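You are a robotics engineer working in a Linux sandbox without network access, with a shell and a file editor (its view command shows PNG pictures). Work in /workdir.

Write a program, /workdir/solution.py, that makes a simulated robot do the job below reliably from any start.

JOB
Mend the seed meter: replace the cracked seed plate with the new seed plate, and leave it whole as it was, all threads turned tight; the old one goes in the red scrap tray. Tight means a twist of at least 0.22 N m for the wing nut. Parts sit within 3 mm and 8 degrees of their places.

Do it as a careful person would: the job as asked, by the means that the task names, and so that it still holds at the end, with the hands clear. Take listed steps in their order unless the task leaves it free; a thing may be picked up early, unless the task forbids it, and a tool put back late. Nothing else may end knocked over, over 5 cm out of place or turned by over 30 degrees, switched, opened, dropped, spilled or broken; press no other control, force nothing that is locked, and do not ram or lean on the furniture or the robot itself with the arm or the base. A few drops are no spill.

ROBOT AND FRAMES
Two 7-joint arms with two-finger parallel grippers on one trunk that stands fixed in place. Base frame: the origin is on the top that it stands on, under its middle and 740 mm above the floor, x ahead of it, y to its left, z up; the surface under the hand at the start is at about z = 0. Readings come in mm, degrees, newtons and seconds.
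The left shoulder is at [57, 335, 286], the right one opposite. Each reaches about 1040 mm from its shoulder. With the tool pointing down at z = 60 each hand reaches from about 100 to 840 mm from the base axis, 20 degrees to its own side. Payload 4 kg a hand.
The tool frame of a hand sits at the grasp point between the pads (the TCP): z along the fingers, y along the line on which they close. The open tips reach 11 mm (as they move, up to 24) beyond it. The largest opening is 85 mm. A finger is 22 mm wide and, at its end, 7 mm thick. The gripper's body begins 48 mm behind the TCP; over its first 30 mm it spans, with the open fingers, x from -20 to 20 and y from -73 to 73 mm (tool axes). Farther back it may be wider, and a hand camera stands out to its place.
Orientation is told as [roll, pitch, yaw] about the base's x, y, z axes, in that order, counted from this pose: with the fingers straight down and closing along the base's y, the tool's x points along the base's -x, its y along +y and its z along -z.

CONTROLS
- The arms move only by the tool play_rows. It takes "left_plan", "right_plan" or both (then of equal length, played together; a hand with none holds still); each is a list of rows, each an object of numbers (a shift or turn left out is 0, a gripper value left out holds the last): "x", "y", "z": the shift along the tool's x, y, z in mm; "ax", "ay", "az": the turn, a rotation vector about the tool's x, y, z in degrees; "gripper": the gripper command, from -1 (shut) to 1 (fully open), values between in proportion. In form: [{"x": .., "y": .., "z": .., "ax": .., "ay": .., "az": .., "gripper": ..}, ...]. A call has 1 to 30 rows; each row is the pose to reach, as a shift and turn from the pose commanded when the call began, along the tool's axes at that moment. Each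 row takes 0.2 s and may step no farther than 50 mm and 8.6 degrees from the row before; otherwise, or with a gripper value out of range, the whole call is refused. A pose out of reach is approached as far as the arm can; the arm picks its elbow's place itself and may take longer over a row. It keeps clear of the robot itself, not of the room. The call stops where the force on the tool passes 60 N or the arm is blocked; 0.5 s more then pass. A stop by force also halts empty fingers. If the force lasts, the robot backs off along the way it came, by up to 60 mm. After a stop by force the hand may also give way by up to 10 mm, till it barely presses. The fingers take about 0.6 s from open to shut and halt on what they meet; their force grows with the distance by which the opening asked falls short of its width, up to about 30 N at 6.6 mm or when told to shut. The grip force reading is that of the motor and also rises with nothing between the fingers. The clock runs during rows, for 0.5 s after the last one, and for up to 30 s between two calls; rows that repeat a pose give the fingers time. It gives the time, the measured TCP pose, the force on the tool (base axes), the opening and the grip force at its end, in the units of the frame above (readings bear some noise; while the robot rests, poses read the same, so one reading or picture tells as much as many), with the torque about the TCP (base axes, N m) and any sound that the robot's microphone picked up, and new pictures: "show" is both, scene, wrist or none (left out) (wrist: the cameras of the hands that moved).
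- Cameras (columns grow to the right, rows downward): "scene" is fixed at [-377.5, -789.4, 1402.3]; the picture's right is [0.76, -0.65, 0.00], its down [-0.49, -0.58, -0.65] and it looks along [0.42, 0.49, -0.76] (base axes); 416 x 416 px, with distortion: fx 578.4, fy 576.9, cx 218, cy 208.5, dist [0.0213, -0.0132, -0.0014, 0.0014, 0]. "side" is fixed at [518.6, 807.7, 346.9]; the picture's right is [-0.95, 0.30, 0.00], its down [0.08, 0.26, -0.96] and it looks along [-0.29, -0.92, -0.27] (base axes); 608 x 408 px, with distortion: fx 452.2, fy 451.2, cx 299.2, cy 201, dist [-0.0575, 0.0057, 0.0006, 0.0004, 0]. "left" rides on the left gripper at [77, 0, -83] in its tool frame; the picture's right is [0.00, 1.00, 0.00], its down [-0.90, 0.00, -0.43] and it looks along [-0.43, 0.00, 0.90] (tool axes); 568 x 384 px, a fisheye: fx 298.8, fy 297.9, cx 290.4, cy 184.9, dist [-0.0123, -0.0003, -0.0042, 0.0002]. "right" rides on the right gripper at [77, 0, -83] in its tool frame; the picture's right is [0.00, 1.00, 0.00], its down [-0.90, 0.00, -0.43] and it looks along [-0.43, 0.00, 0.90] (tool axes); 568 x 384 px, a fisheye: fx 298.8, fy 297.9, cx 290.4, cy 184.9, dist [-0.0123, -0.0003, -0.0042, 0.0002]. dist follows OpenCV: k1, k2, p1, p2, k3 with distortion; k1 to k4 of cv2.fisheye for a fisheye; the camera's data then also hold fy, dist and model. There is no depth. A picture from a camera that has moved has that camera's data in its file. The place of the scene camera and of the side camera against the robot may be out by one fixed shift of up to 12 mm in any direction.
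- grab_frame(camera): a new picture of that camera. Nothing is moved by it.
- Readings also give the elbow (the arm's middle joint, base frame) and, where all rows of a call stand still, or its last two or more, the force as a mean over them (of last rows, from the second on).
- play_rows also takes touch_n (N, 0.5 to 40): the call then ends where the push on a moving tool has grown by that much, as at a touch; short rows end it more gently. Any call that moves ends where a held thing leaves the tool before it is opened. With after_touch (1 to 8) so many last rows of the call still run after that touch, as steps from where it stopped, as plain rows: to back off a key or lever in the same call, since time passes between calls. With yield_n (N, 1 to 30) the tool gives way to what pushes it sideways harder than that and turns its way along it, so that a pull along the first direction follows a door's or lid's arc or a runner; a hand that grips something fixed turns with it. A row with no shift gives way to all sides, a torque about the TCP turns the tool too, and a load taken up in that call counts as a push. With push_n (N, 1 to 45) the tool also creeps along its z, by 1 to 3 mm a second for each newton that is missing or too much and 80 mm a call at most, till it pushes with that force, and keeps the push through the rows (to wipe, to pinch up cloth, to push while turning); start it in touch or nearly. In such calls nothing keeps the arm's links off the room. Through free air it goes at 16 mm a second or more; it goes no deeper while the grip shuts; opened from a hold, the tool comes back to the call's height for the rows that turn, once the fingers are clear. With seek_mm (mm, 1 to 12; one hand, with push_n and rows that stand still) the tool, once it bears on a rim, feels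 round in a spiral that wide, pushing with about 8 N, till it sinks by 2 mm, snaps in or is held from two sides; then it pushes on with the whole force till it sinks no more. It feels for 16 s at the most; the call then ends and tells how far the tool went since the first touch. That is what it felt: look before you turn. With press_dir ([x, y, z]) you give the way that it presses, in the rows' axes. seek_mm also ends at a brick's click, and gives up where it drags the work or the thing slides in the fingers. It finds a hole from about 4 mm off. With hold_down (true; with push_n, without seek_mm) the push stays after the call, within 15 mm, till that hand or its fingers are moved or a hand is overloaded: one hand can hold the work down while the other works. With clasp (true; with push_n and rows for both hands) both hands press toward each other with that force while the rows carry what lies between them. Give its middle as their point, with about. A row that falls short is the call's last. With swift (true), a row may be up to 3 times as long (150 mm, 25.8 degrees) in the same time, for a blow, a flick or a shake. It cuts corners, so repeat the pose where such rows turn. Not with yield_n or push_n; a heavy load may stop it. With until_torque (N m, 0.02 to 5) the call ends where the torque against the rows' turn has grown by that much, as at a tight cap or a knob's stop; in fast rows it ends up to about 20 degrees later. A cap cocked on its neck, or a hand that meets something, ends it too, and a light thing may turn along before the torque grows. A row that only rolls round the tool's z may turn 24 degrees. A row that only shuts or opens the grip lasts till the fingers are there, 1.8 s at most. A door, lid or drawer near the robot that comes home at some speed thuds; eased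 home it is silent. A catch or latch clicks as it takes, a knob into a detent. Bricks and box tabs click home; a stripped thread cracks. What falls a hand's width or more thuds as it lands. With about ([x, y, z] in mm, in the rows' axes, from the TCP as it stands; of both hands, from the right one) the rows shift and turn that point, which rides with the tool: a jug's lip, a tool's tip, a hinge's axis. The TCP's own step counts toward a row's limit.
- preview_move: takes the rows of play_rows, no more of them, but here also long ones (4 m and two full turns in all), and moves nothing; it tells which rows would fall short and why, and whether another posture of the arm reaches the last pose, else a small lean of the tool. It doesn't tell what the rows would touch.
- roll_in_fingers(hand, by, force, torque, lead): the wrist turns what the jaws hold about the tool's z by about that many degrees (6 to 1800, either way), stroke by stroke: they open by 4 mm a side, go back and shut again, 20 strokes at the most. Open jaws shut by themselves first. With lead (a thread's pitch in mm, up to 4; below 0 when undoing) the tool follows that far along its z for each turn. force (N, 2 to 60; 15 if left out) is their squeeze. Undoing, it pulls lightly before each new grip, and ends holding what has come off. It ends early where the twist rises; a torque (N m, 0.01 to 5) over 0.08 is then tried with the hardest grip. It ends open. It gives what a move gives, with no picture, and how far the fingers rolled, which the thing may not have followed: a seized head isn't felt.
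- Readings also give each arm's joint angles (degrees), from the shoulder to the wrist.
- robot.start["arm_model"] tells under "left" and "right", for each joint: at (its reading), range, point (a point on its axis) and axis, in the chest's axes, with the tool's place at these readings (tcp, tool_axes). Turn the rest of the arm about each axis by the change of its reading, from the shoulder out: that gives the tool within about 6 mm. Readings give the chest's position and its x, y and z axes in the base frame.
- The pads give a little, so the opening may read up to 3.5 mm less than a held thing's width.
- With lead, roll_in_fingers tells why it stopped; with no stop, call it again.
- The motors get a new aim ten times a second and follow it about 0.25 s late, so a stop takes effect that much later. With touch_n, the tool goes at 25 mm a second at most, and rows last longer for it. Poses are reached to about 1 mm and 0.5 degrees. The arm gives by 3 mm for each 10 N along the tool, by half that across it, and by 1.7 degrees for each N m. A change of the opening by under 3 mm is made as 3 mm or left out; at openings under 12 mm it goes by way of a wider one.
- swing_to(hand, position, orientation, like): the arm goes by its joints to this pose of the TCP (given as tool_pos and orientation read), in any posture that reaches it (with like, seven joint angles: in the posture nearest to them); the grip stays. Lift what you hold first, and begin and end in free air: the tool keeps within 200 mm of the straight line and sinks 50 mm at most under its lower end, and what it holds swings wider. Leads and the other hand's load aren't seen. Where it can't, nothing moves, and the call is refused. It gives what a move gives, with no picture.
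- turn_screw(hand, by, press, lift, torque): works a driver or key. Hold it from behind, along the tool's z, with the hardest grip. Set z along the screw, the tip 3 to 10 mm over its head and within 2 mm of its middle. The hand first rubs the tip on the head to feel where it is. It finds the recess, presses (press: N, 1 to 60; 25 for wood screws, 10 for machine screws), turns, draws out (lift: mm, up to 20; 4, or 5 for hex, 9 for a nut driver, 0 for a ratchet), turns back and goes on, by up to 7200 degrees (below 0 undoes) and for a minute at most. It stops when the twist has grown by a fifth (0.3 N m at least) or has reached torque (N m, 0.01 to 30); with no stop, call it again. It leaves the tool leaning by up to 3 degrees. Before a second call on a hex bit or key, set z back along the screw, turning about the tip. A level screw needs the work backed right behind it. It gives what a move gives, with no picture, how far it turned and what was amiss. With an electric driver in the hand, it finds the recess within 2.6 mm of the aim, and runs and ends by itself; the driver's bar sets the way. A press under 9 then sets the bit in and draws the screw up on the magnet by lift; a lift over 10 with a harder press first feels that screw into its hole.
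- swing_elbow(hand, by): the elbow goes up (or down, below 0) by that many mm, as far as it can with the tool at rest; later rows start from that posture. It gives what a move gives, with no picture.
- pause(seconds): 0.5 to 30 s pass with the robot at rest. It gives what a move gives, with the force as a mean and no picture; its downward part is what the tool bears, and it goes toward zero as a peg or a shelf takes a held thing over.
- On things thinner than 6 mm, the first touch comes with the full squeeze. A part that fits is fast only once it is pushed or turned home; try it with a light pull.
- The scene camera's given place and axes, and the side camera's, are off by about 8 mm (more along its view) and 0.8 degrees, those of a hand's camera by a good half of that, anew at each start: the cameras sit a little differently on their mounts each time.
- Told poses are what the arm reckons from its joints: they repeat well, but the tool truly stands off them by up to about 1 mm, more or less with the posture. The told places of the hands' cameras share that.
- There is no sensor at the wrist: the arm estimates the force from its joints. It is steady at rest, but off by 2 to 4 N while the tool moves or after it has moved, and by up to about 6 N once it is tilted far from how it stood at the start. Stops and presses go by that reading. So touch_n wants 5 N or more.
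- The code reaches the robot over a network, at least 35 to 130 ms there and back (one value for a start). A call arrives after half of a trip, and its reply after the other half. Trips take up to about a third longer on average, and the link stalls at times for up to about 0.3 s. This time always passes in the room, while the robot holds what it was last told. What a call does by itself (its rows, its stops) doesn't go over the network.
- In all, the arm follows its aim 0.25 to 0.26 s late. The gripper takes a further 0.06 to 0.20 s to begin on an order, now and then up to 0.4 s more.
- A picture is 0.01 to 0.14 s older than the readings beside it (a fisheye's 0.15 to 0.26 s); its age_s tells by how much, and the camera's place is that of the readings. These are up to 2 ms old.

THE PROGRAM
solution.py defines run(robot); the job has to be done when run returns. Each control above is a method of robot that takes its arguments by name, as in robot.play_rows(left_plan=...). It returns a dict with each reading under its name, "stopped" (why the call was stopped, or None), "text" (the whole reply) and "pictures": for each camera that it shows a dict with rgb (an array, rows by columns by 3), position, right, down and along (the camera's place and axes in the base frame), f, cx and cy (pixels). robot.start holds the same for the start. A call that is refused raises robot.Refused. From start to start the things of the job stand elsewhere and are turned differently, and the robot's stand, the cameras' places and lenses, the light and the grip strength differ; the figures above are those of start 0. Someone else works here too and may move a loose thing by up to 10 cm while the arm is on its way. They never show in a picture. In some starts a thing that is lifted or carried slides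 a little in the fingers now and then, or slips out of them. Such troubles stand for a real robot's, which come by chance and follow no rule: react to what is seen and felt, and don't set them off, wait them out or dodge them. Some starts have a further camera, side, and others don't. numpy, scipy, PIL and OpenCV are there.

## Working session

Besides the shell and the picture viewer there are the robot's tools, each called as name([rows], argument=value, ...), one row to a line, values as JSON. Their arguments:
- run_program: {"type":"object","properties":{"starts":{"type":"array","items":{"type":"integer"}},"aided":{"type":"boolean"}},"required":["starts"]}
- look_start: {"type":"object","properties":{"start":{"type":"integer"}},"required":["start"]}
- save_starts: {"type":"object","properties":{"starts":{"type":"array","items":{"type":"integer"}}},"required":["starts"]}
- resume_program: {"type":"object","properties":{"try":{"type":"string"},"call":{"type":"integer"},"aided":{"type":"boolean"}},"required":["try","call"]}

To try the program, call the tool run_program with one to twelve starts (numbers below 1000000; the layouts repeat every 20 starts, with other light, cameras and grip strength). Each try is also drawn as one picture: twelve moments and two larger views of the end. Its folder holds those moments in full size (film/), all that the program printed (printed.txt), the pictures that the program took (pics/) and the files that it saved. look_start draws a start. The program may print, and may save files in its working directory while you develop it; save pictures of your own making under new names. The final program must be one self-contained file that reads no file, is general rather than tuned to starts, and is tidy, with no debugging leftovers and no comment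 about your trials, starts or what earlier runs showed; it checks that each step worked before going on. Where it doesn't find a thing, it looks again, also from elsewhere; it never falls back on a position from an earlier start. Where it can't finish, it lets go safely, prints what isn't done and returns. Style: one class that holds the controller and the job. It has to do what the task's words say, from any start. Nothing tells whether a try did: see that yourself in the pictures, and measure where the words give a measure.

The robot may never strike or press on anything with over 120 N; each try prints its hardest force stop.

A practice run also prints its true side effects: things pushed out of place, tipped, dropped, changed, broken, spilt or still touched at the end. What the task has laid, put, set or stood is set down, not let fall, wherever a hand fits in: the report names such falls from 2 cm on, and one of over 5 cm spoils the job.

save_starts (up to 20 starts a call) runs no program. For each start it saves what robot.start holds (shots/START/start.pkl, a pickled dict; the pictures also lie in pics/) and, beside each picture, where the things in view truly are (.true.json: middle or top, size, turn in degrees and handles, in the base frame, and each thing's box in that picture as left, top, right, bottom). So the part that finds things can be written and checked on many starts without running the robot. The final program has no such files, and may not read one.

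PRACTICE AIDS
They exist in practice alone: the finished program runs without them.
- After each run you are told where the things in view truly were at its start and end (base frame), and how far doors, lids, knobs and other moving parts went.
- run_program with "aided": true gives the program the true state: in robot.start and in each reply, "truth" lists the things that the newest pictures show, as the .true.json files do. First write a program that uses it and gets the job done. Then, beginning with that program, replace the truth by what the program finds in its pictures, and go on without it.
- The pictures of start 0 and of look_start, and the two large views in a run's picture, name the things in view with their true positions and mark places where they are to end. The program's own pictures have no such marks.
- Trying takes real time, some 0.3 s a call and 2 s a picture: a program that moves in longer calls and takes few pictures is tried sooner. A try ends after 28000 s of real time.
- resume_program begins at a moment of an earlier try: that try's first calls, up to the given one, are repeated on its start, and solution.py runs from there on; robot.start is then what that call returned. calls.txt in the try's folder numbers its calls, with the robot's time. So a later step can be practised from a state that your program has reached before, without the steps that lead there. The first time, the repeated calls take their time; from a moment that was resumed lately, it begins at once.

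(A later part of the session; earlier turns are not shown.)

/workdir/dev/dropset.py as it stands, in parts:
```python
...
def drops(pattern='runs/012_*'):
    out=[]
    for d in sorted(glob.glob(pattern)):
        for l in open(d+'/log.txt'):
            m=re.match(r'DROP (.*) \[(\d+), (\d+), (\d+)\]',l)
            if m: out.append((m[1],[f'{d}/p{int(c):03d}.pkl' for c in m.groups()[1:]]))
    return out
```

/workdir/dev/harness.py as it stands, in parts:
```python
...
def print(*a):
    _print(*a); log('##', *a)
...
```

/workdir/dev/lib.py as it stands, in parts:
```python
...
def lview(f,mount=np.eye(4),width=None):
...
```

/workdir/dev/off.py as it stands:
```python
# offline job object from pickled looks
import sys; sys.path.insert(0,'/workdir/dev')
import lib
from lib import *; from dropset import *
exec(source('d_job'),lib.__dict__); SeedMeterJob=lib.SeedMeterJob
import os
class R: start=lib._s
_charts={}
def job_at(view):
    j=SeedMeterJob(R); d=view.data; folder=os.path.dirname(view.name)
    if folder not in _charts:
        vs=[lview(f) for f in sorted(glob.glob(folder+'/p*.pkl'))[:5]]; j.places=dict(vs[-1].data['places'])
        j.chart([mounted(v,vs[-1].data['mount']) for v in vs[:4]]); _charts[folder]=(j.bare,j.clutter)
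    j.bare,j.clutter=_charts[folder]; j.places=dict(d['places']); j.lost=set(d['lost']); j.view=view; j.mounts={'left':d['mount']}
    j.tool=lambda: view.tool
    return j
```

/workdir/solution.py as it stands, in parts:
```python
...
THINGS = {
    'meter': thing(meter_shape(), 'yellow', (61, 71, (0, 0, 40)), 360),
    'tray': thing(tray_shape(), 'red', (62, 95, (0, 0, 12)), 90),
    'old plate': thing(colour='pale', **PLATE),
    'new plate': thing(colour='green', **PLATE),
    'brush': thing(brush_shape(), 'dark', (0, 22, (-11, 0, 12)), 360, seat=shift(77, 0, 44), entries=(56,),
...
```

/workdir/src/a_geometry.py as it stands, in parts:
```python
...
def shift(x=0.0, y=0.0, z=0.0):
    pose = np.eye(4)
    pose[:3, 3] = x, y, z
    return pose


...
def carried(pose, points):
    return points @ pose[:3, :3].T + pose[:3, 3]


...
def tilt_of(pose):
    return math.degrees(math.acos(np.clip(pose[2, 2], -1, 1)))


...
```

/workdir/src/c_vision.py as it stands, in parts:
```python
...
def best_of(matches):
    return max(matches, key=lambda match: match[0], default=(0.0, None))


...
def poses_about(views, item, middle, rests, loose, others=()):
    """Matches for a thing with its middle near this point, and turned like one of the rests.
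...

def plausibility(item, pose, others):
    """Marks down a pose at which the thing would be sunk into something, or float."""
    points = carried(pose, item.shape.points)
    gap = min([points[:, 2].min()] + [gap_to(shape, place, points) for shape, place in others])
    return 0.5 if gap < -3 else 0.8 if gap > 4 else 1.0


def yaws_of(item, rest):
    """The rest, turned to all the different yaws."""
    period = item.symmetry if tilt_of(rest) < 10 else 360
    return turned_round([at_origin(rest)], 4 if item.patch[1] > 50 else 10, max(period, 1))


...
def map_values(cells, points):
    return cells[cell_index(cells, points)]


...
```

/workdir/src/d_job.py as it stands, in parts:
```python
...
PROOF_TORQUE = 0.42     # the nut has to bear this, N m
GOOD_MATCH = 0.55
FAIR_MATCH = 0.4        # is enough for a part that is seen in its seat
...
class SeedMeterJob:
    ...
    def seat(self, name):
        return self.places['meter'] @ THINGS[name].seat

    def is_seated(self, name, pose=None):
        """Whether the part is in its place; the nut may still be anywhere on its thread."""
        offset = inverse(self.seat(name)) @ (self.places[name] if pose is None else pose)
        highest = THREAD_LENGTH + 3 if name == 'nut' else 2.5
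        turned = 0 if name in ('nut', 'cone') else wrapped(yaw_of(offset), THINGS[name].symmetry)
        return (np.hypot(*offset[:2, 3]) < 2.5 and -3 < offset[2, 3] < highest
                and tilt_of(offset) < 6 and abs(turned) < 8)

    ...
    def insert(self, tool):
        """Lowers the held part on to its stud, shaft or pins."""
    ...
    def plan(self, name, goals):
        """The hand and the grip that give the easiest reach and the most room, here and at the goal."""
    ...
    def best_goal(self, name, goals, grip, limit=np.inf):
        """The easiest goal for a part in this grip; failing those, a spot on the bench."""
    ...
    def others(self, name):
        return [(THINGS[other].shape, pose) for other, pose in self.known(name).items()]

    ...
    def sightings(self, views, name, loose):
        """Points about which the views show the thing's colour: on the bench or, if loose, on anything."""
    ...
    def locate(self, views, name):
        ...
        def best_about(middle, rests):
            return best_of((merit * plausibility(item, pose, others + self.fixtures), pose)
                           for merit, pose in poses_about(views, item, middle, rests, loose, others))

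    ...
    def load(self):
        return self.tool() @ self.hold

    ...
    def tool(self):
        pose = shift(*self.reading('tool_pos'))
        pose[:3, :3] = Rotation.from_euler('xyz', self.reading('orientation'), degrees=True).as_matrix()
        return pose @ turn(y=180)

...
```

```bash
cd /workdir; cat > dev/f3.py <<'E'
# best false match
import sys; sys.path.insert(0,'dev')
from off import *
k,n=int(sys.argv[1]),int(sys.argv[2]); by={}
for name,fs in drops(): by.setdefault(os.path.dirname(fs[0]),[]).append((name,fs))
for folder in sorted(by)[k::n]:
    found={}
    for name,fs in by[folder]:
        c=f'v/cache_{folder[-2:].strip("t")}_{fs[0][-7:-4]}.pk'; found[name]=pickle.load(open(c,'rb'))
        if 'plate' in name: continue
        vs=[lview(f) for f in fs]; j=job_at(vs[0])
        for o,p in found.items():
            if o!=name and o in j.lost and p is not None: j.places[o]=p; j.lost.discard(o)
        item=THINGS[name]; true=carried(found[name],item.middle); others=j.others(name); best=(0,None)
        for middle in j.sightings(vs,name,True)+[carried(j.seat(name),item.middle)]:
            if math.dist(middle,true)<25: continue
            for m,p in poses_about(vs,item,middle,yaws_of(item,shift())+item.tipped,True,others):
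                if math.dist(carried(p,item.middle),true)>15: best=best_of([best,(m*plausibility(item,p,others+j.fixtures),p)])
        if best[0]>0.3: print(fs[0][14:-4],name,f'{best[0]:.2f}',(carried(best[1],item.middle)-j.places['meter'][:3,3]).round(),round(tilt_of(best[1])),'seated' if j.is_seated(name,best[1]) else '',flush=True)
E
export OMP_NUM_THREADS=1 OPENBLAS_NUM_THREADS=1; (timeout 550 python3 dev/f3.py 0 2 > v/f0.txt 2>&1 &  timeout 550 python3 dev/f3.py 1 2 > v/f1.txt 2>&1; wait); cat v/f0.txt v/f1.txt | sort -k2,3
```

```text
8/p097 brush 0.30 [211. -90.  27.] 96 
16/p096 brush 0.32 [173. -99.  31.] 82 
2/p140 brush 0.33 [ 89.  63. -10.] 102 
3/p134 brush 0.33 [ 91.  53. -10.] 94 
1/p117 brush 0.35 [ 181. -224.   34.] 83 
14/p138 brush 0.35 [180. -29.  37.] 91 
14/p158 brush 0.35 [97. -3. 61.] 91 
10/p099 brush 0.37 [228. -56.  35.] 94 
7/p130 brush 0.44 [201. -88.  36.] 103 
2/p118 brush 0.56 [134. 163.  22.] 93 
0/p117 brush 0.59 [ 232. -145.   30.] 103 
10/p079 cone 0.35 [183.  59.  29.] 91 
2/p098 cone 0.38 [213. -97.  25.] 96 
6/p082 cone 0.38 [157. -82.  33.] 98 
2/p079 cone 0.40 [ 226. -134.   29.] 91 
7/p108 cone 0.40 [144. 162.  27.] 90 
14/p118 cone 0.41 [177.  14.  26.] 98 
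3/p095 cone 0.44 [163.  38.  36.] 90 
7/p069 cone 0.44 [184. -34.  28.] 92 
1/p097 cone 0.45 [178. -48.  27.] 93 
11/p114 cone 0.47 [221.  50.  28.] 91 
0/p079 cone 0.49 [217. -39.  22.] 37 
3/p114 cone 0.49 [181. -66.  26.] 72 
9/p117 cone 0.49 [ 233. -138.   30.] 86 
8/p078 cone 0.51 [186. 166.  28.] 86 
16/p076 cone 0.52 [168.  63.  26.] 99 
1/p078 cone 0.53 [177. -47.  27.] 98 
7/p088 cone 0.54 [145. 163.  30.] 95 
6/p102 cone 0.59 [153. 165.  24.] 81 
9/p078 nut 0.32 [ 77. -21.  13.] 178 
11/p077 nut 0.33 [ 70. -21.  23.] 99 
3/p057 nut 0.36 [-45. -43.  45.] 105 
9/p098 nut 0.36 [-42.  41.  42.] 118 
14/p078 nut 0.37 [-45.  44.  42.] 96 
0/p059 nut 0.38 [ 45. -43.  44.] 98 
11/p095 nut 0.38 [-58.   4.  31.] 125 
3/p076 nut 0.39 [-63.  -1.  46.] 174 
9/p059 nut 0.39 [-52.  26.  42.] 119 
16/p058 nut 0.40 [-15. -61.  42.] 95 
11/p059 nut 0.41 [-17.  61.  42.] 97 
14/p059 nut 0.43 [-60.  17.  51.] 93 
2/p059 nut 0.43 [-44.  45.  44.] 79 
6/p057 nut 0.45 [-61.  16.  43.] 96 
8/p058 nut 0.45 [-44.  46.  44.] 81 
10/p060 nut 0.46 [-43.  44.  45.] 119 
1/p059 nut 0.48 [-17. -60.  43.] 97 
14/p098 nut 0.57 [-17. -58.  18.] 5 
```

```bash
cd /workdir; python3 - <<'E'
import sys; sys.path.insert(0,'dev'); from ed import *
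sub(C,"def plausibility(item, pose, others):","def plausibility(item, pose, others, clutter):")
sub(C,"return 0.5 if gap < -3 else","return 0.5 if gap < -3 or map_values(clutter, points).min() < -6 else")
sub(D,"others + self.fixtures), pose)","others + self.fixtures, self.clutter), pose)")
sub(D,"GOOD_MATCH = 0.55","GOOD_MATCH = 0.58")
E
cat > dev/p1.py <<'E'
# plans on the drop set
import sys; sys.path.insert(0,'dev')
from off import *
k,n=int(sys.argv[1]),int(sys.argv[2]); by={}
for name,fs in drops(): by.setdefault(os.path.dirname(fs[0]),[]).append((name,fs))
for folder in sorted(by)[k::n]:
    found={}
    for name,fs in by[folder]:
        c=f'v/cache_{folder[-2:].strip("t")}_{fs[0][-7:-4]}.pk'; found[name]=pickle.load(open(c,'rb'))
        j=job_at(lview(fs[0])); t0=time.time()
        for o in ('nut','cone','brush','old plate'):      # earlier victims count as gone
            if o!=name and o in j.lost: j.places.pop(o)
        j.places[name]=found[name]; j.lost=set()
        goals=j.seat_goals if name=='new plate' else j.tray_goals if name=='old plate' else j.parking_goals
        try: p=j.plan(name,goals)
        except RuntimeError as e: print(name,fs[0][14:-4],'NONE',e,(found[name][:3,3]-j.places['meter'][:3,3]).round(),round(tilt_of(found[name]))); continue
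        g=j.best_goal(name,goals,p)
        print(name,fs[0][14:-4],f"tilt {tilt_of(found[name]):.0f} {p.hand[0]} w{p.width:.0f} pitch {math.degrees(math.asin(p.pick[2,0])):.0f} c {p.cost:.0f} | {g.put.__name__} pitch {math.degrees(math.asin(g.tool[2,0])):.0f} tilt {tilt_of(g.tool@p.hold):.0f} drop {carried(g.tool@p.hold,THINGS[name].shape.points)[:,2].min():.0f} c {g.cost:.0f} {time.time()-t0:.0f}s",flush=True)
E
export OMP_NUM_THREADS=1 OPENBLAS_NUM_THREADS=1; (timeout 550 python3 dev/p1.py 0 2 > v/f0.txt 2>&1 &  timeout 550 python3 dev/p1.py 1 2 > v/f1.txt 2>&1; wait); cat v/f0.txt v/f1.txt | sort -k1,1 -k4,4n
```

```text
brush 14/p158 NONE no way is seen to take the brush [112.   6.   6.] 7
brush 9/p136 tilt 2 l w46 pitch -0 c 23 | set_down pitch -0 tilt 2 drop 0 c 9 0s
brush 0/p098 tilt 3 l w52 pitch -21 c 14 | set_down pitch -24 tilt 0 drop 0 c 7 0s
brush 14/p138 tilt 3 l w52 pitch -5 c 13 | set_down pitch -8 tilt 0 drop -0 c 5 0s
brush 2/p118 tilt 3 l w52 pitch 11 c 17 | set_down pitch 8 tilt 0 drop -0 c 4 0s
brush 16/p096 tilt 4 r w46 pitch -24 c 87 | set_down pitch -24 tilt 4 drop -0 c 12 0s
brush 7/p130 tilt 9 l w46 pitch -0 c 21 | set_down pitch 9 tilt 2 drop -0 c 9 0s
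brush 11/p134 tilt 75 l w52 pitch -32 c 50 | set_down pitch 35 tilt 8 drop -0 c 25 0s
brush 2/p140 tilt 90 l w52 pitch 24 c 47 | set_down pitch -32 tilt 34 drop -0 c 62 0s
brush 6/p122 tilt 156 l w52 pitch -40 c 51 | set_down pitch 80 tilt 42 drop 0 c 112 0s
brush 1/p117 tilt 178 l w46 pitch -24 c 59 | set_down pitch 80 tilt 77 drop 0 c 145 0s
brush 3/p134 tilt 179 l w46 pitch -32 c 59 | set_down pitch 80 tilt 68 drop 0 c 141 0s
brush 8/p097 tilt 179 l w52 pitch -24 c 40 | set_down pitch 72 tilt 83 drop 2 c 167 0s
brush 0/p117 tilt 180 l w52 pitch -16 c 55 | set_down pitch 80 tilt 84 drop 0 c 150 0s
brush 10/p099 tilt 180 l w52 pitch -32 c 38 | set_down pitch 80 tilt 68 drop 0 c 129 0s
cone 1/p078 tilt 0 l w52 pitch -0 c 1 | set_down pitch -0 tilt 0 drop -0 c 0 0s
cone 2/p079 tilt 0 l w52 pitch -0 c 1 | set_down pitch -0 tilt 0 drop -0 c 1 0s
cone 7/p088 tilt 0 l w52 pitch 0 c 1 | set_down pitch -0 tilt 0 drop -0 c 2 0s
cone 3/p095 tilt 1 l w52 pitch 1 c 2 | set_down pitch -0 tilt 0 drop -0 c 0 0s
cone 6/p082 tilt 1 l w52 pitch -1 c 1 | set_down pitch -0 tilt 0 drop -0 c 0 0s
cone 7/p069 tilt 2 l w52 pitch -1 c 11 | set_down pitch -0 tilt 0 drop -0 c 2 0s
cone 9/p117 tilt 9 l w52 pitch -1 c 3 | set_down pitch 8 tilt 0 drop -0 c 5 0s
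cone 7/p108 tilt 10 l w52 pitch 2 c 3 | set_down pitch -8 tilt 0 drop -0 c 4 0s
cone 2/p098 tilt 11 l w52 pitch -3 c 2 | set_down pitch 8 tilt 0 drop -0 c 3 0s
cone 16/p076 tilt 23 l w52 pitch -9 c 16 | set_down pitch 8 tilt 0 drop -0 c 6 0s
cone 6/p102 tilt 23 l w52 pitch -6 c 6 | set_down pitch 16 tilt 0 drop -0 c 4 0s
cone 14/p118 tilt 26 l w52 pitch 4 c 11 | set_down pitch -16 tilt 0 drop -0 c 5 0s
cone 1/p097 tilt 173 l w52 pitch -16 c 31 | set_down pitch 80 tilt 77 drop 0 c 138 0s
cone 0/p079 tilt 178 l w52 pitch -8 c 49 | set_down pitch 80 tilt 94 drop 0 c 169 0s
cone 10/p079 tilt 178 l w52 pitch -40 c 79 | set_down pitch 72 tilt 67 drop 0 c 135 1s
cone 8/p078 tilt 178 l w52 pitch -32 c 41 | set_down pitch 80 tilt 70 drop 0 c 131 1s
cone 11/p114 tilt 179 l w52 pitch -40 c 50 | set_down pitch 80 tilt 60 drop 1 c 128 0s
cone 3/p114 tilt 179 l w52 pitch -32 c 38 | set_down pitch 80 tilt 68 drop 0 c 142 1s
new plate 14/p197 tilt 22 l w34 pitch -2 c 4 | insert pitch -24 tilt 0 drop 36 c 39 0s
new plate 16/p134 tilt 0 l w34 pitch -16 c 9 | insert pitch -16 tilt 0 drop 36 c 28 0s
new plate 16/p154 tilt 24 l w34 pitch 6 c 10 | insert pitch -8 tilt 0 drop 36 c 19 0s
new plate 2/p178 tilt 22 l w34 pitch 0 c 8 | insert pitch -16 tilt 0 drop 36 c 28 0s
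new plate 7/p168 tilt 16 l w34 pitch -8 c 5 | insert pitch -24 tilt 0 drop 36 c 34 0s
new plate 8/p136 tilt 0 l w34 pitch -16 c 8 | insert pitch -16 tilt 0 drop 36 c 26 0s
new plate 8/p155 tilt 4 l w34 pitch -16 c 9 | insert pitch -16 tilt 0 drop 36 c 25 0s
new plate 8/p174 tilt 10 r w34 pitch 10 c 31 | insert pitch 0 tilt 0 drop 36 c 13 0s
new plate 9/p174 tilt 27 l w34 pitch 23 c 14 | insert pitch 0 tilt 0 drop 36 c 12 0s
nut 11/p077 tilt 0 l w17 pitch -0 c 17 | set_down pitch -0 tilt 0 drop -0 c 2 0s
nut 14/p059 tilt 0 l w17 pitch 0 c 5 | set_down pitch -0 tilt 0 drop -0 c 0 0s
nut 14/p078 tilt 0 l w17 pitch 0 c 10 | set_down pitch -0 tilt 0 drop -0 c 1 0s
nut 14/p098 NONE no way is seen to take the nut [-20. -36.  41.] 0
nut 3/p057 tilt 0 l w17 pitch -0 c 2 | set_down pitch -0 tilt 0 drop -0 c 1 0s
nut 6/p057 NONE no way is seen to take the nut [ 24. -38.  41.] 0
nut 9/p059 tilt 0 l w17 pitch -0 c 10 | set_down pitch -0 tilt 0 drop -0 c 4 0s
nut 9/p078 tilt 0 l w17 pitch 0 c 1 | set_down pitch -0 tilt 0 drop -0 c 4 0s
nut 11/p059 tilt 1 l w17 pitch -0 c 7 | set_down pitch -0 tilt 0 drop -0 c 1 0s
nut 11/p095 tilt 1 l w44 pitch -8 c 49 | set_down pitch -8 tilt 1 drop 0 c 5 0s
nut 0/p059 tilt 87 l w44 pitch 8 c 56 | set_down pitch 72 tilt 23 drop 0 c 66 0s
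nut 10/p060 tilt 88 l w19 pitch 8 c 61 | set_down pitch -0 tilt 88 drop 0 c 133 0s
nut 2/p059 tilt 88 r w44 pitch -0 c 72 | set_down pitch 72 tilt 16 drop 0 c 60 0s
nut 3/p076 tilt 89 l w44 pitch -0 c 45 | set_down pitch 72 tilt 17 drop 0 c 52 0s
nut 8/p058 tilt 89 r w44 pitch -0 c 81 | set_down pitch -40 tilt 49 drop -0 c 88 0s
nut 9/p098 tilt 89 l w19 pitch -0 c 40 | set_down pitch -0 tilt 89 drop -0 c 138 0s
nut 1/p059 tilt 90 l w19 pitch -0 c 29 | set_down pitch -0 tilt 90 drop 0 c 135 0s
nut 16/p058 tilt 125 r w44 pitch -0 c 59 | set_down pitch 72 tilt 53 drop 0 c 109 0s
old plate 1/p136 tilt 21 l w34 pitch -9 c 13 | lay_in_tray pitch -8 tilt 0 drop 4 c 13 0s
old plate 10/p118 tilt 4 l w34 pitch 13 c 9 | set_down pitch 16 tilt 0 drop -0 c 206 3s
old plate 14/p178 tilt 8 l w34 pitch 7 c 5 | lay_in_tray pitch -0 tilt 0 drop 4 c 6 0s
old plate 2/p159 tilt 13 l w34 pitch 13 c 8 | lay_in_tray pitch -0 tilt 0 drop 4 c 6 0s
old plate 3/p153 tilt 5 l w34 pitch 13 c 7 | lay_in_tray pitch 8 tilt 0 drop 4 c 13 0s
old plate 7/p149 tilt 19 l w34 pitch -8 c 12 | lay_in_tray pitch -16 tilt 0 drop 4 c 18 0s
old plate 8/p117 tilt 21 l w34 pitch 12 c 17 | lay_in_tray pitch -8 tilt 0 drop 4 c 10 0s
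old plate 9/p155 tilt 24 l w34 pitch -8 c 14 | lay_in_tray pitch -8 tilt 0 drop 4 c 12 0s
```

```bash
cd /workdir; ls; ls dev src runs | head -80; wc -l src/*; cat dev/build.sh; cat dev/harness.py
```

```text
__pycache__
dev
old
pics
runs
shots
solution.py
src
start0
v
dev:
base.py
build.sh
col.py
crop.py
d1.py
d2.py
dims.pk
dims.py
drops.py
dropset.py
e1.py
e2.py
e3.py
e4.py
e5.py
e6.py
e7.py
e8.py
ed.py
edge.py
f1.py
f2.py
f3.py
frun.sh
g1.pk
g1.py
g2.py
geo.py
harness.py
lg.sh
lib.py
m1.py
mont.py
off.py
p1.py
show.py
t1.py
t2.py

runs:
002_start0
003_start0
004_start0
005_start0
006_start0
007_start0
008_start0
009_start1
009_start11
009_start12
009_start15
009_start17
009_start2
009_start3
009_start4
009_start5
009_start8
010_start0
010_start12
010_start5
011_start0
011_start1
011_start13
011_start15
011_start18
011_start2
011_start3
011_start4
011_start5
011_start6
011_start7
011_start9
012_start0
012_start1
012_start10
012_start11
012_start14
012_start16
012_start2
  179 src/a_geometry.py
  181 src/b_things.py
  322 src/c_vision.py
  843 src/d_job.py
 1525 total
#!/bin/bash
# build.sh [real_limit] [extra file]  -> solution.py with the harness;  build.sh final -> plain
cd /workdir; cat src/a_geometry.py src/b_things.py src/c_vision.py src/d_job.py > solution.py
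if [ "$1" != final ]; then cat dev/harness.py >> solution.py; echo "REAL_LIMIT = ${1:-1500}" >> solution.py; [ -n "$2" ] && cat $2 >> solution.py; fi
python3 -m py_compile solution.py && wc -l solution.py


# ---- development harness
import pickle, time, traceback, sys
TN = {'nut': 'wing nut', 'cone': 'hub cone', 'brush': 'cut-off brush', 'new plate': 'seed plate', 'old plate': 'cracked seed plate', 'tray': 'red scrap tray'}
MID = {'nut': (0, 0, 11), 'cone': (0, 0, 10), 'brush': (-12.5, 0, 7), 'tray': (0, 0, 12.5)}
np.set_printoptions(precision=1, suppress=True, linewidth=220)
LOG = open('log.txt', 'w')
_print = print
def print(*a):
    _print(*a); log('##', *a)
def log(*a):
    _print(*a, file=LOG, flush=True)

class Dev(SeedMeterJob):
    count = 0; shots = 0; t0 = time.time(); truth = {}
    def call(self, control, **k):
        self.count += 1
        if self.count > 1500 or time.time() - self.t0 > REAL_LIMIT: raise SystemError('guard')
        who = [f.name for f in traceback.extract_stack()[:-1] if f.name not in ('call', 'play', '<lambda>', 'run', 'persist', '<module>', '_run_code', '_run_module_code', 'run_path', '_run_module_as_main')]
        held = self.held
        try:
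            reply = super().call(control, **k)
        except Exception as e:
            log(self.count, '>'.join(who), 'EXC', e, self.state['text'][:300].replace('\n', ' | ') if held else ''); raise
        T = {t['name']: t for t in reply.get('truth') or [] if 'centre' in t}
        extra = ''
        for n, tn in TN.items():
            if tn in T:
                c = np.array(T[tn]['centre']); old = self.truth.get(tn)
                if n == self.held: extra += f" load-err {carried(self.load(), np.array(MID.get(n, (0, 0, 11.)))) - c} tilt {T[tn]['tilt']}/{tilt_of(self.load()):.0f}"
                elif old and (np.linalg.norm(c - old['centre']) > 1.8 or abs(old['tilt'] - T[tn]['tilt']) > 2): extra += f" MOVED {n} {old['centre']}->{T[tn]['centre']} yaw {T[tn]['yaw']} tilt {T[tn]['tilt']}"
        self.truth.update(T)
        if control != 'grab_frame':
            snd = [x for x in reply['text'].split('\n') if 'sound' in x]
            log(self.count, f"{self.state['time_s']:.1f}", '>'.join(who[-4:]), self.hand[0], self.reading('tool_pos'), self.reading('orientation'), 'w', self.opening(), 'F', self.reading('force'), 'Tz', self.reading('wrist_torque')[2], 'J', self.reading('joint angles').round().astype(int), (reply['stopped'] or '')[:90], *snd, extra)
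        else: self.last_reply = reply; self.extra = '>'.join(who[-4:]) + extra
        return reply
    def look(self):
        v = super().look(); self.shots += 1
        pickle.dump(dict(pic=self.last_reply['pictures'][self.hand], state={}, tool=v.tool, width=self.opening(), mount=self.mounts.get(self.hand, np.eye(4)), truth=self.last_reply.get('truth'),
                         places=dict(self.places), lost=set(self.lost), held=self.held, hold=self.hold, who=self.extra), open(f'p{self.count:03d}.pkl', 'wb'))
        log(self.count, 'LOOK', self.extra)
        return v
    def note(self, name, match):
        t = self.truth.get(TN.get(name))
        if match[1] is not None: log('   note', name, f'{match[0]:.2f}', match[1][:3, 3], f'yaw {yaw_of(match[1]):.1f} tilt {tilt_of(match[1]):.1f}', t and ('err', carried(match[1], np.array(MID.get(name, (0, 0, 11.)))) - t['centre'], t['yaw'], t['tilt']))
        else: log('   note', name, 'none')
        return super().note(name, match)
    def look_at_load(self):
        h = self.hold; super().look_at_load(); d = between(inverse(h), inverse(self.hold)); t = self.truth.get(TN[self.held])
        log('   load', self.held, 'SLID' if np.linalg.norm(self.hold[:3, 3] - h[:3, 3]) > 1.2 or np.linalg.norm(d[3:]) > 2.5 else '', self.hold[:3, 3] - h[:3, 3], -d[3:], 'at', self.load()[:3, 3], f'yaw {yaw_of(self.load()):.1f} tilt {tilt_of(self.load()):.1f}')
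    def track_meter(self, view):
        super().track_meter(view); log('   meter', self.places['meter'][:3, 3], f"{yaw_of(self.places['meter']):.2f}")
    def gauge_camera(self):
        super().gauge_camera(); log('   gauge', between(np.eye(4), self.mounts[self.hand]), self.places['meter'][:3, 3], f"{yaw_of(self.places['meter']):.2f}")
    def plan(self, name, goals):
        p = super().plan(name, goals); log('   plan', name, p.hand, 'pick', p.pick[:3, 3], round(heading_of(p.pick)), 'lean', round(180 - tilt_of(p.pick)), 'goal', p.goal[:3, 3], round(heading_of(p.goal @ p.grip)), f'cost {p.cost:.0f}'); return p
    def proof_torque(self):
        q = super().proof_torque(); print(f'proof {q:.2f}'); return q
    def persist(self, title, step, attempts=7):
        log('==', title, self.state['time_s'], 'call', self.count); pickle.dump({k: v for k, v in vars(self).items() if k not in ('robot', 'state', 'last_reply', 'view')}, open(f's{self.count:03d}.pk', 'wb'))
        return super().persist(title, step, attempts)

def run(robot):
    job = Dev(robot)
    try: job.run()
    except SystemError: print('GUARD')
    except Exception: print(traceback.format_exc()[-900:])
    print('sim', job.state['time_s'], 'real', round(time.time() - job.t0), 'calls', job.count)
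```

```bash
cd /workdir; cat src/a_geometry.py src/b_things.py
```

```text
"""Mends the seed meter: takes it apart, swaps the seed plate and builds it up again.

Lengths are in mm, angles in degrees, and poses are 4 x 4 matrices in the base frame.
"""
import functools
import itertools
import math
from types import SimpleNamespace

import cv2
import numpy as np
from scipy.spatial import ConvexHull
from scipy.spatial.transform import Rotation


# ---------------------------------------------------------------- poses

def shift(x=0.0, y=0.0, z=0.0):
    pose = np.eye(4)
    pose[:3, 3] = x, y, z
    return pose


def turn(x=0.0, y=0.0, z=0.0):
    """The pose that turns by a rotation vector."""
    pose = np.eye(4)
    pose[:3, :3] = cv2.Rodrigues(np.radians([x, y, z]))[0]
    return pose


def motion(step):
    """The pose for a shift and a rotation vector."""
    return shift(*step[:3]) @ turn(*step[3:])


def inverse(pose):
    return np.linalg.inv(pose)


def between(start, end):
    """The shift and rotation vector from one pose to another, in the axes of the first."""
    step = inverse(start) @ end
    return np.r_[step[:3, 3], Rotation.from_matrix(step[:3, :3]).as_rotvec(degrees=True)]


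def nudged(pose, step, axes=np.eye(4)):
    """The pose shifted, and turned about its own origin, along the given axes."""
    frame = axes.copy()
    frame[:3, 3] = pose[:3, 3]
    return frame @ motion(step) @ inverse(frame) @ pose


def is_near(first, second, distance, angle):
    step = between(first, second)
    return np.linalg.norm(step[:3]) < distance and np.linalg.norm(step[3:]) < angle


def way_between(start, end, count):
    """Poses along the straight way from one pose to another, without these two."""
    step = between(start, end)
    return [start @ motion(step * share) for share in np.linspace(0, 1, count + 2)[1:-1]]


def at_height(pose, z):
    return shift(z=z - pose[2, 3]) @ pose


def at_origin(pose):
    return shift(*-pose[:3, 3]) @ pose


def carried(pose, points):
    return points @ pose[:3, :3].T + pose[:3, 3]


def unit(vectors):
    return vectors / (np.linalg.norm(vectors, axis=-1, keepdims=True) + 1e-12)


def wrapped(angle, period=360.0):
    return (angle + period / 2) % period - period / 2


def yaw_of(pose):
    return math.degrees(math.atan2(pose[1, 0] - pose[0, 1], pose[0, 0] + pose[1, 1]))


def heading_of(tool):
    """The yaw of a tool, told by the line on which its fingers close."""
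    return math.degrees(math.atan2(-tool[0, 1], tool[1, 1]))


def tilt_of(pose):
    return math.degrees(math.acos(np.clip(pose[2, 2], -1, 1)))


def tool_pose(position, yaw=0.0, pitch=0.0):
    """A tool pose with the fingers down, leaning by pitch so that the camera goes up."""
    return shift(*position) @ turn(z=yaw) @ turn(y=180 + pitch)


def straightened(tool):
    return tool_pose(tool[:3, 3], heading_of(tool))


def lean_of(tool):
    return 180 - tilt_of(tool)


# ---------------------------------------------------------------- shapes

def circle(radius, corners=32, centre=(0.0, 0.0)):
    angles = np.arange(corners) * 2 * np.pi / corners
    return radius * np.c_[np.cos(angles), np.sin(angles)] + centre


def rectangle(x0, x1, y0, y1):
    return np.array([[x0, y0], [x1, y0], [x1, y1], [x0, y1]], float)


def loft(*layers, kind='solid', pose=np.eye(4), spacing=2.0):
    """A piece of a shape, from (outline, z) layers.

    A 'solid' is convex, has edges and hides what is behind it. A 'shell' or a 'hole' only has
    edges, and a 'filler' only hides. An edge is a row of point, tangent, the normals of the two
    faces that meet there, and two flags for shell and hole.
    """
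    rings = np.array([carried(pose, np.c_[outline, np.full(len(outline), z)]) for outline, z in layers])
    onward = np.roll(rings, -1, axis=1)
    sides = unit(np.cross((onward - rings)[:-1], np.diff(rings, axis=0))) * (-1 if kind == 'hole' else 1)
    cap = np.broadcast_to(pose[:3, 2], rings[:1].shape)
    faces = np.concatenate([-cap, sides, cap])
    lines = np.concatenate([
        np.concatenate([rings, onward, faces[:-1], faces[1:]], axis=2),
        np.concatenate([rings[:-1], rings[1:], np.roll(sides, 1, axis=1), sides], axis=2),
    ][:1 if kind == 'hole' else 2]).reshape(-1, 12)
    spans = lines[:, 3:6] - lines[:, :3]
    counts = np.maximum(1, np.round(np.linalg.norm(spans, axis=1) / spacing)).astype(int)
    line = np.repeat(np.arange(len(lines)), counts)
    share = np.concatenate([(np.arange(count) + 0.5) / count for count in counts])
    edges = np.c_[lines[line, :3] + share[:, None] * spans[line], unit(spans)[line], lines[line, 6:],
                  np.tile([kind == 'shell', kind == 'hole'], (len(line), 1))]
    hulls = []
    if kind in ('solid', 'filler'):
        hulls = [np.unique(ConvexHull(rings.reshape(-1, 3)).equations.round(4), axis=0)]
    return SimpleNamespace(edges=edges[:0 if kind == 'filler' else None], hulls=hulls, points=edges[:, :3])


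def prism(outline, z0, z1, **options):
    return loft((outline, z0), (outline, z1), **options)


def joined(*pieces):
    return SimpleNamespace(edges=np.vstack([piece.edges for piece in pieces]),
                           hulls=[hull for piece in pieces for hull in piece.hulls],
                           points=np.vstack([piece.points for piece in pieces]))


def first_hit(shape, pose, origin, targets, shrink=0.0):
    """Where the rays from origin enter the shape, as shares of the way to their targets."""
    back = inverse(pose)
    origin, targets = carried(back, origin), carried(back, targets)
    nearest = np.full(len(targets), np.inf)
    for hull in shape.hulls:
        start = hull[:, :3] @ origin + hull[:, 3] + shrink
        fall = (origin - targets) @ hull[:, :3].T + 1e-9
        share = start / fall
        enter = np.where(fall > 0, share, -np.inf).max(axis=1)
        leave = np.where(fall < 0, share, np.inf).min(axis=1)
        nearest = np.minimum(nearest, np.where((enter < leave) & (leave > 0), enter, np.inf))
    return nearest


def gap_to(shape, pose, points):
    """How far at least the nearest of the points is from the shape."""
    points = carried(inverse(pose), points)
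    return min((points @ hull[:, :3].T + hull[:, 3]).max(axis=1).min() for hull in shape.hulls)


# ---------------------------------------------------------------- the things of the job

TRAY_FLOOR = 4.0
THREAD_PITCH = 1.25
THREAD_LENGTH = 8.0
FINGER_ROOM = 22.0      # how much wider than a part the fingers open to pass it

METER_BASE = prism(rectangle(-100, 100, -94.8, 94.8), 0, 7.5, spacing=5)
METER_PAN = prism(circle(69.9, 96), 27.8, 41.8, kind='shell', spacing=5)
METER_BLOCK = prism(rectangle(64.4, 89.2, -27.7, 27.7), 7.5, 43.9, spacing=4)


def meter_shape():
    """The bare meter about its axis, with x toward the pins of the brush."""
    posts = [(45, (0, 0), 7.5, 28), (69.9, (0, 0), 27.8, 36), (4, (0, 0), 54, 92),
             *[(2.9, (77, y), 44, 56) for y in (-16, 16)],
             *[(7, corner, 7.5, 12) for corner in rectangle(-86, 86, -81, 81)]]
    return joined(
        METER_BASE, METER_PAN, METER_BLOCK,
        prism(circle(62.4, 96), 36, 41.8, kind='hole', spacing=5),
        prism(circle(10.4, 6), 36, 54, kind='filler', spacing=20),
        prism(circle(10, 8, (0, 30)), -92, -68, kind='filler', pose=turn(z=90) @ turn(x=90), spacing=20),
        *[prism(circle(radius, 24 if radius > 50 else 8, centre), low, high, kind='filler', spacing=20)
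          for radius, centre, low, high in posts])


def tray_shape():
    corner = np.array([[1, 0.91], [0.973, 0.973], [0.91, 1]])
    outline = np.vstack([corner @ turn(z=yaw)[:2, :2].T for yaw in range(0, 360, 90)])
    return joined(
        loft((86.4 * outline, 0), (88.5 * outline, 25), kind='shell', spacing=6),
        prism(86 * outline, 0, TRAY_FLOOR, kind='filler', spacing=50),
        *[prism(rectangle(83, 86, -84, 84), 0, 24, kind='filler', pose=turn(z=yaw), spacing=50)
          for yaw in range(0, 360, 90)])


def plate_shape():
    """A seed plate: a disc with twelve notches and a boss with a six-sided bore."""
    arc, rim = np.radians(np.linspace(-70, -290, 8)), np.radians(np.linspace(4.6, 25.4, 7)[1:-1])
    tooth = np.vstack([np.c_[58 + 5.1 * np.cos(arc), 5.1 * np.sin(arc)], 60 * np.c_[np.cos(rim), np.sin(rim)]])
    outline = np.vstack([tooth @ turn(z=yaw)[:2, :2].T for yaw in range(0, 360, 30)])
    return joined(
        prism(outline, 0, 5, kind='shell', spacing=5),
        prism(circle(60), 0, 5, kind='filler', spacing=20),
        prism(circle(18.8), 5, 22, spacing=3),
        prism(circle(11.2, 6), 0, 22, kind='hole', spacing=1.5))


def brush_shape():
    """The cut-off brush about the middle between its two holes, with its tongue toward -x."""
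    return joined(
        prism(rectangle(-10.85, 10.85, -25.8, 25.8), 0.4, 15.9),
        prism(rectangle(-35.5, -10.5, -19.6, 19.6), 6.9, 15.3),
        prism(rectangle(-34, -23, -18, 18), -1, 6.9, kind='filler', spacing=6),
        *[prism(circle(3.5, 16, (0, y)), 0.4, 15.9, kind='hole') for y in (-16, 16)])


def cone_shape():
    return joined(
        loft((circle(25.85, 48), 0), (circle(25.85, 48), 12), (circle(4.4, 48), 20), spacing=3),
        prism(circle(4.4, 24), 0, 20, kind='hole'))


def nut_shape():
    """The wing nut, with its wings along x."""
    wing = np.array([[7, 1.7], [19.7, 6.4], [21.9, 17.8], [20.6, 20.8], [12.4, 21.8], [7, 11]])
    return joined(
        loft((circle(9.35), 0), (circle(8.1), 13)),
        prism(circle(4.1, 24), 0, 13, kind='hole'),
        *[prism(wing, -1.9, 1.9, pose=turn(z=yaw) @ turn(x=90), spacing=1.5) for yaw in (0, 180)])


def tip_length(opening):
    """How far the finger tips reach beyond the TCP."""
    return float(np.interp(opening, [17, 36, 52, 70, 85], [24.5, 23.6, 21, 16.5, 11]))


def hand_shape(opening):
    """The fingers, their links and the palm, in the tool frame."""
    tip, inner = tip_length(opening), opening / 2
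    layers = [(rectangle(-19, 19, 8, 48 + opening / 4), -75),
              (rectangle(-14, 14, inner + 5, inner + 27), tip - 50),
              (rectangle(-11.3, 11.3, inner, inner + 13), tip - 37),
              (rectangle(-11.3, 11.3, inner, inner + 7.5), tip + 0.3)]
    return joined(prism(rectangle(-38, 38, -45, 45), -140, -72, kind='filler', spacing=20),
                  *[loft(*layers[i:i + 2], kind='filler', pose=turn(z=yaw), spacing=6)
                    for i in range(3) for yaw in (0, 180)])


@functools.lru_cache
def hand_points(width):
    """Points of hand, camera and wrist, with the fingers both close to a part this wide and clear of it."""
    shut = hand_shape(width).points
    palm = np.mgrid[-40:40:10j, -47:47:12j, -140:-70:3j].reshape(3, -1).T
    camera = np.mgrid[48:110:8j, -50:50:13j, -127:-66:5j].reshape(3, -1).T
    return np.vstack([shut + np.sign(shut) * [0, 3, 0], hand_shape(width + FINGER_ROOM).points, palm, camera,
                      prism(circle(55, 16), -360, -140, kind='filler', spacing=20).points])


def turned_round(rests, step, period=360):
    return [turn(z=yaw) @ rest for rest in rests for yaw in range(0, period, step)]


def thing(shape, colour, patch, middle, symmetry, **details):
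    """Describes a thing.

    patch: inner and outer radius of what it shows of its colour from above, about its middle.
    symmetry: the turn about its z after which it is the same, 0 if it is round.
    twins: its turns that leave its outline nearly the same. marks: (point, whether it has the thing's colour).
    coats: its pieces with their colours. tipped: the ways it may lie other than upright.
    seat: its pose on the meter. entries: the heights at which its holes meet stud, shaft or pins.
    grips: the tool's yaws on it while it stands. floor: the lowest that the finger tips may go on it.
    width: the opening in those grips. pinches: pairs of points to take it by when it has tipped over.
    """
    return SimpleNamespace(**{**dict(shape=shape, colour=colour, patch=patch, middle=np.array(middle, float),
                                     symmetry=symmetry, twins=[shift()], marks=[], coats=[(shape, colour)], tipped=[],
                                     pinches=[]),
                              **details})


ARM_COLUMN = prism(circle(52, 12), 0, 700, kind='filler', spacing=200)
TRUNK = joined(prism(circle(52, 12), 0, 105, kind='filler', spacing=200),
               prism(rectangle(-130, -10, -35, 35), 0, 700, kind='filler', spacing=200))
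PLATE = dict(
    shape=plate_shape(), patch=(22, 56), middle=(0, 0, 5), symmetry=60, twins=[shift(), turn(z=30)],
    seat=shift(z=36), entries=(92, 54), grips=range(0, 360, 60), floor=7.3, width=33.6,
    tipped=turned_round([turn(x=tilt) @ turn(z=yaw) for tilt in (12, 24) for yaw in range(0, 30, 5)], 30))
THINGS = {
    'meter': thing(meter_shape(), 'yellow', (61, 71), (0, 0, 40), 360,
                   coats=[(METER_BASE, 'dark'), (METER_BLOCK, 'yellow'), (METER_PAN, 'yellow')]),
    'tray': thing(tray_shape(), 'red', (62, 95), (0, 0, 12), 90),
    'old plate': thing(colour='pale', **PLATE),
    'new plate': thing(colour='green', **PLATE),
    'brush': thing(
        brush_shape(), 'dark', (0, 22), (-10, 0, 10), 360,
        twins=[shift(), shift(z=16.3) @ turn(x=180)],
        marks=[((-28.5, y, z), z > 0) for y in (-12, 0, 12) for z in (-1, 15.3)],
        seat=shift(77, 0, 44), entries=(56,), grips=(0, 180), floor=2.5, width=52,
        tipped=turned_round([turn(x=180), turn(x=90), turn(x=-90), turn(y=90), turn(y=-90)], 12),
        pinches=[((0, -25.8, 8), (0, 25.8, 8)), ((-35.5, 0, 11), (10.85, 0, 11)), ((0, 0, 0.4), (0, 0, 15.9))]),
    'cone': thing(
        cone_shape(), 'pale', (6, 23), (0, 0, 9), 0,
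        seat=shift(z=58), entries=(92,), grips=range(0, 360, 30), floor=2, width=52,
        tipped=[turn(x=180), *turned_round([turn(x=22), turn(x=158)], 30), *turned_round([turn(x=90)], 15)],
        pinches=[((x, y, 6), (-x, -y, 6)) for x, y in circle(25.85, 24)[:12]]),
    'nut': thing(
        nut_shape(), 'yellow', (0, 11), (0, 0, 10), 180,
        seat=shift(z=78), entries=(92,), grips=(22.5, 157.5, 202.5, 337.5), floor=3.5, width=17,
        tipped=turned_round([turn(x=90) @ turn(z=19), turn(x=90) @ turn(z=-19), turn(x=127), turn(x=180)], 12),
        pinches=[((-21.9, 0, 17.8), (21.9, 0, 17.8)), ((0, -8.5, 6), (0, 8.5, 6)), ((0, 0, 0), (0, 0, 19))]),
}
PARTS = ('old plate', 'new plate', 'brush', 'cone', 'nut')


def upright_grip(item, yaw, pitch):
    """The tool's pose on a part that stands, in the part's frame."""
    tips = item.floor + 11 * abs(math.sin(math.radians(pitch)))
    return tool_pose((0, 0, tips), yaw, pitch) @ shift(z=-tip_length(item.width))


def grips_on(item, place):
    """The ways to hold a part where it lies: tool pose, width, and how far the pads reach past the contact."""
    if tilt_of(place) < 40:
        for yaw, pitch in itertools.product(item.grips, range(-24, 25, 8)):
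            yield place @ upright_grip(item, yaw, pitch), item.width, 4.0
    for pinch in item.pinches:
        ends = carried(place, np.array(pinch, float))
        x, y, rise = ends[1] - ends[0]
        width = round(math.dist(*pinch))
        if abs(rise) < 0.45 * width:
            for flip, pitch in itertools.product((0, 180), range(-40, 41, 8)):
                tips = tool_pose(ends.mean(axis=0) - [0, 0, abs(rise) / 2], flip + math.degrees(math.atan2(-x, y)), pitch)
                yield tips @ shift(z=6 - tip_length(width)), width, 6.0


def righting_pitch(hold):
    """The tool's pitch at which a part held like this is most upright, and the tilt that is left then."""
    x, y, z = hold[:3, 2]
    return (math.degrees(math.atan2(x, -z)) if abs(y) < 0.7 else 0.0), math.degrees(math.asin(min(1.0, abs(y))))
```

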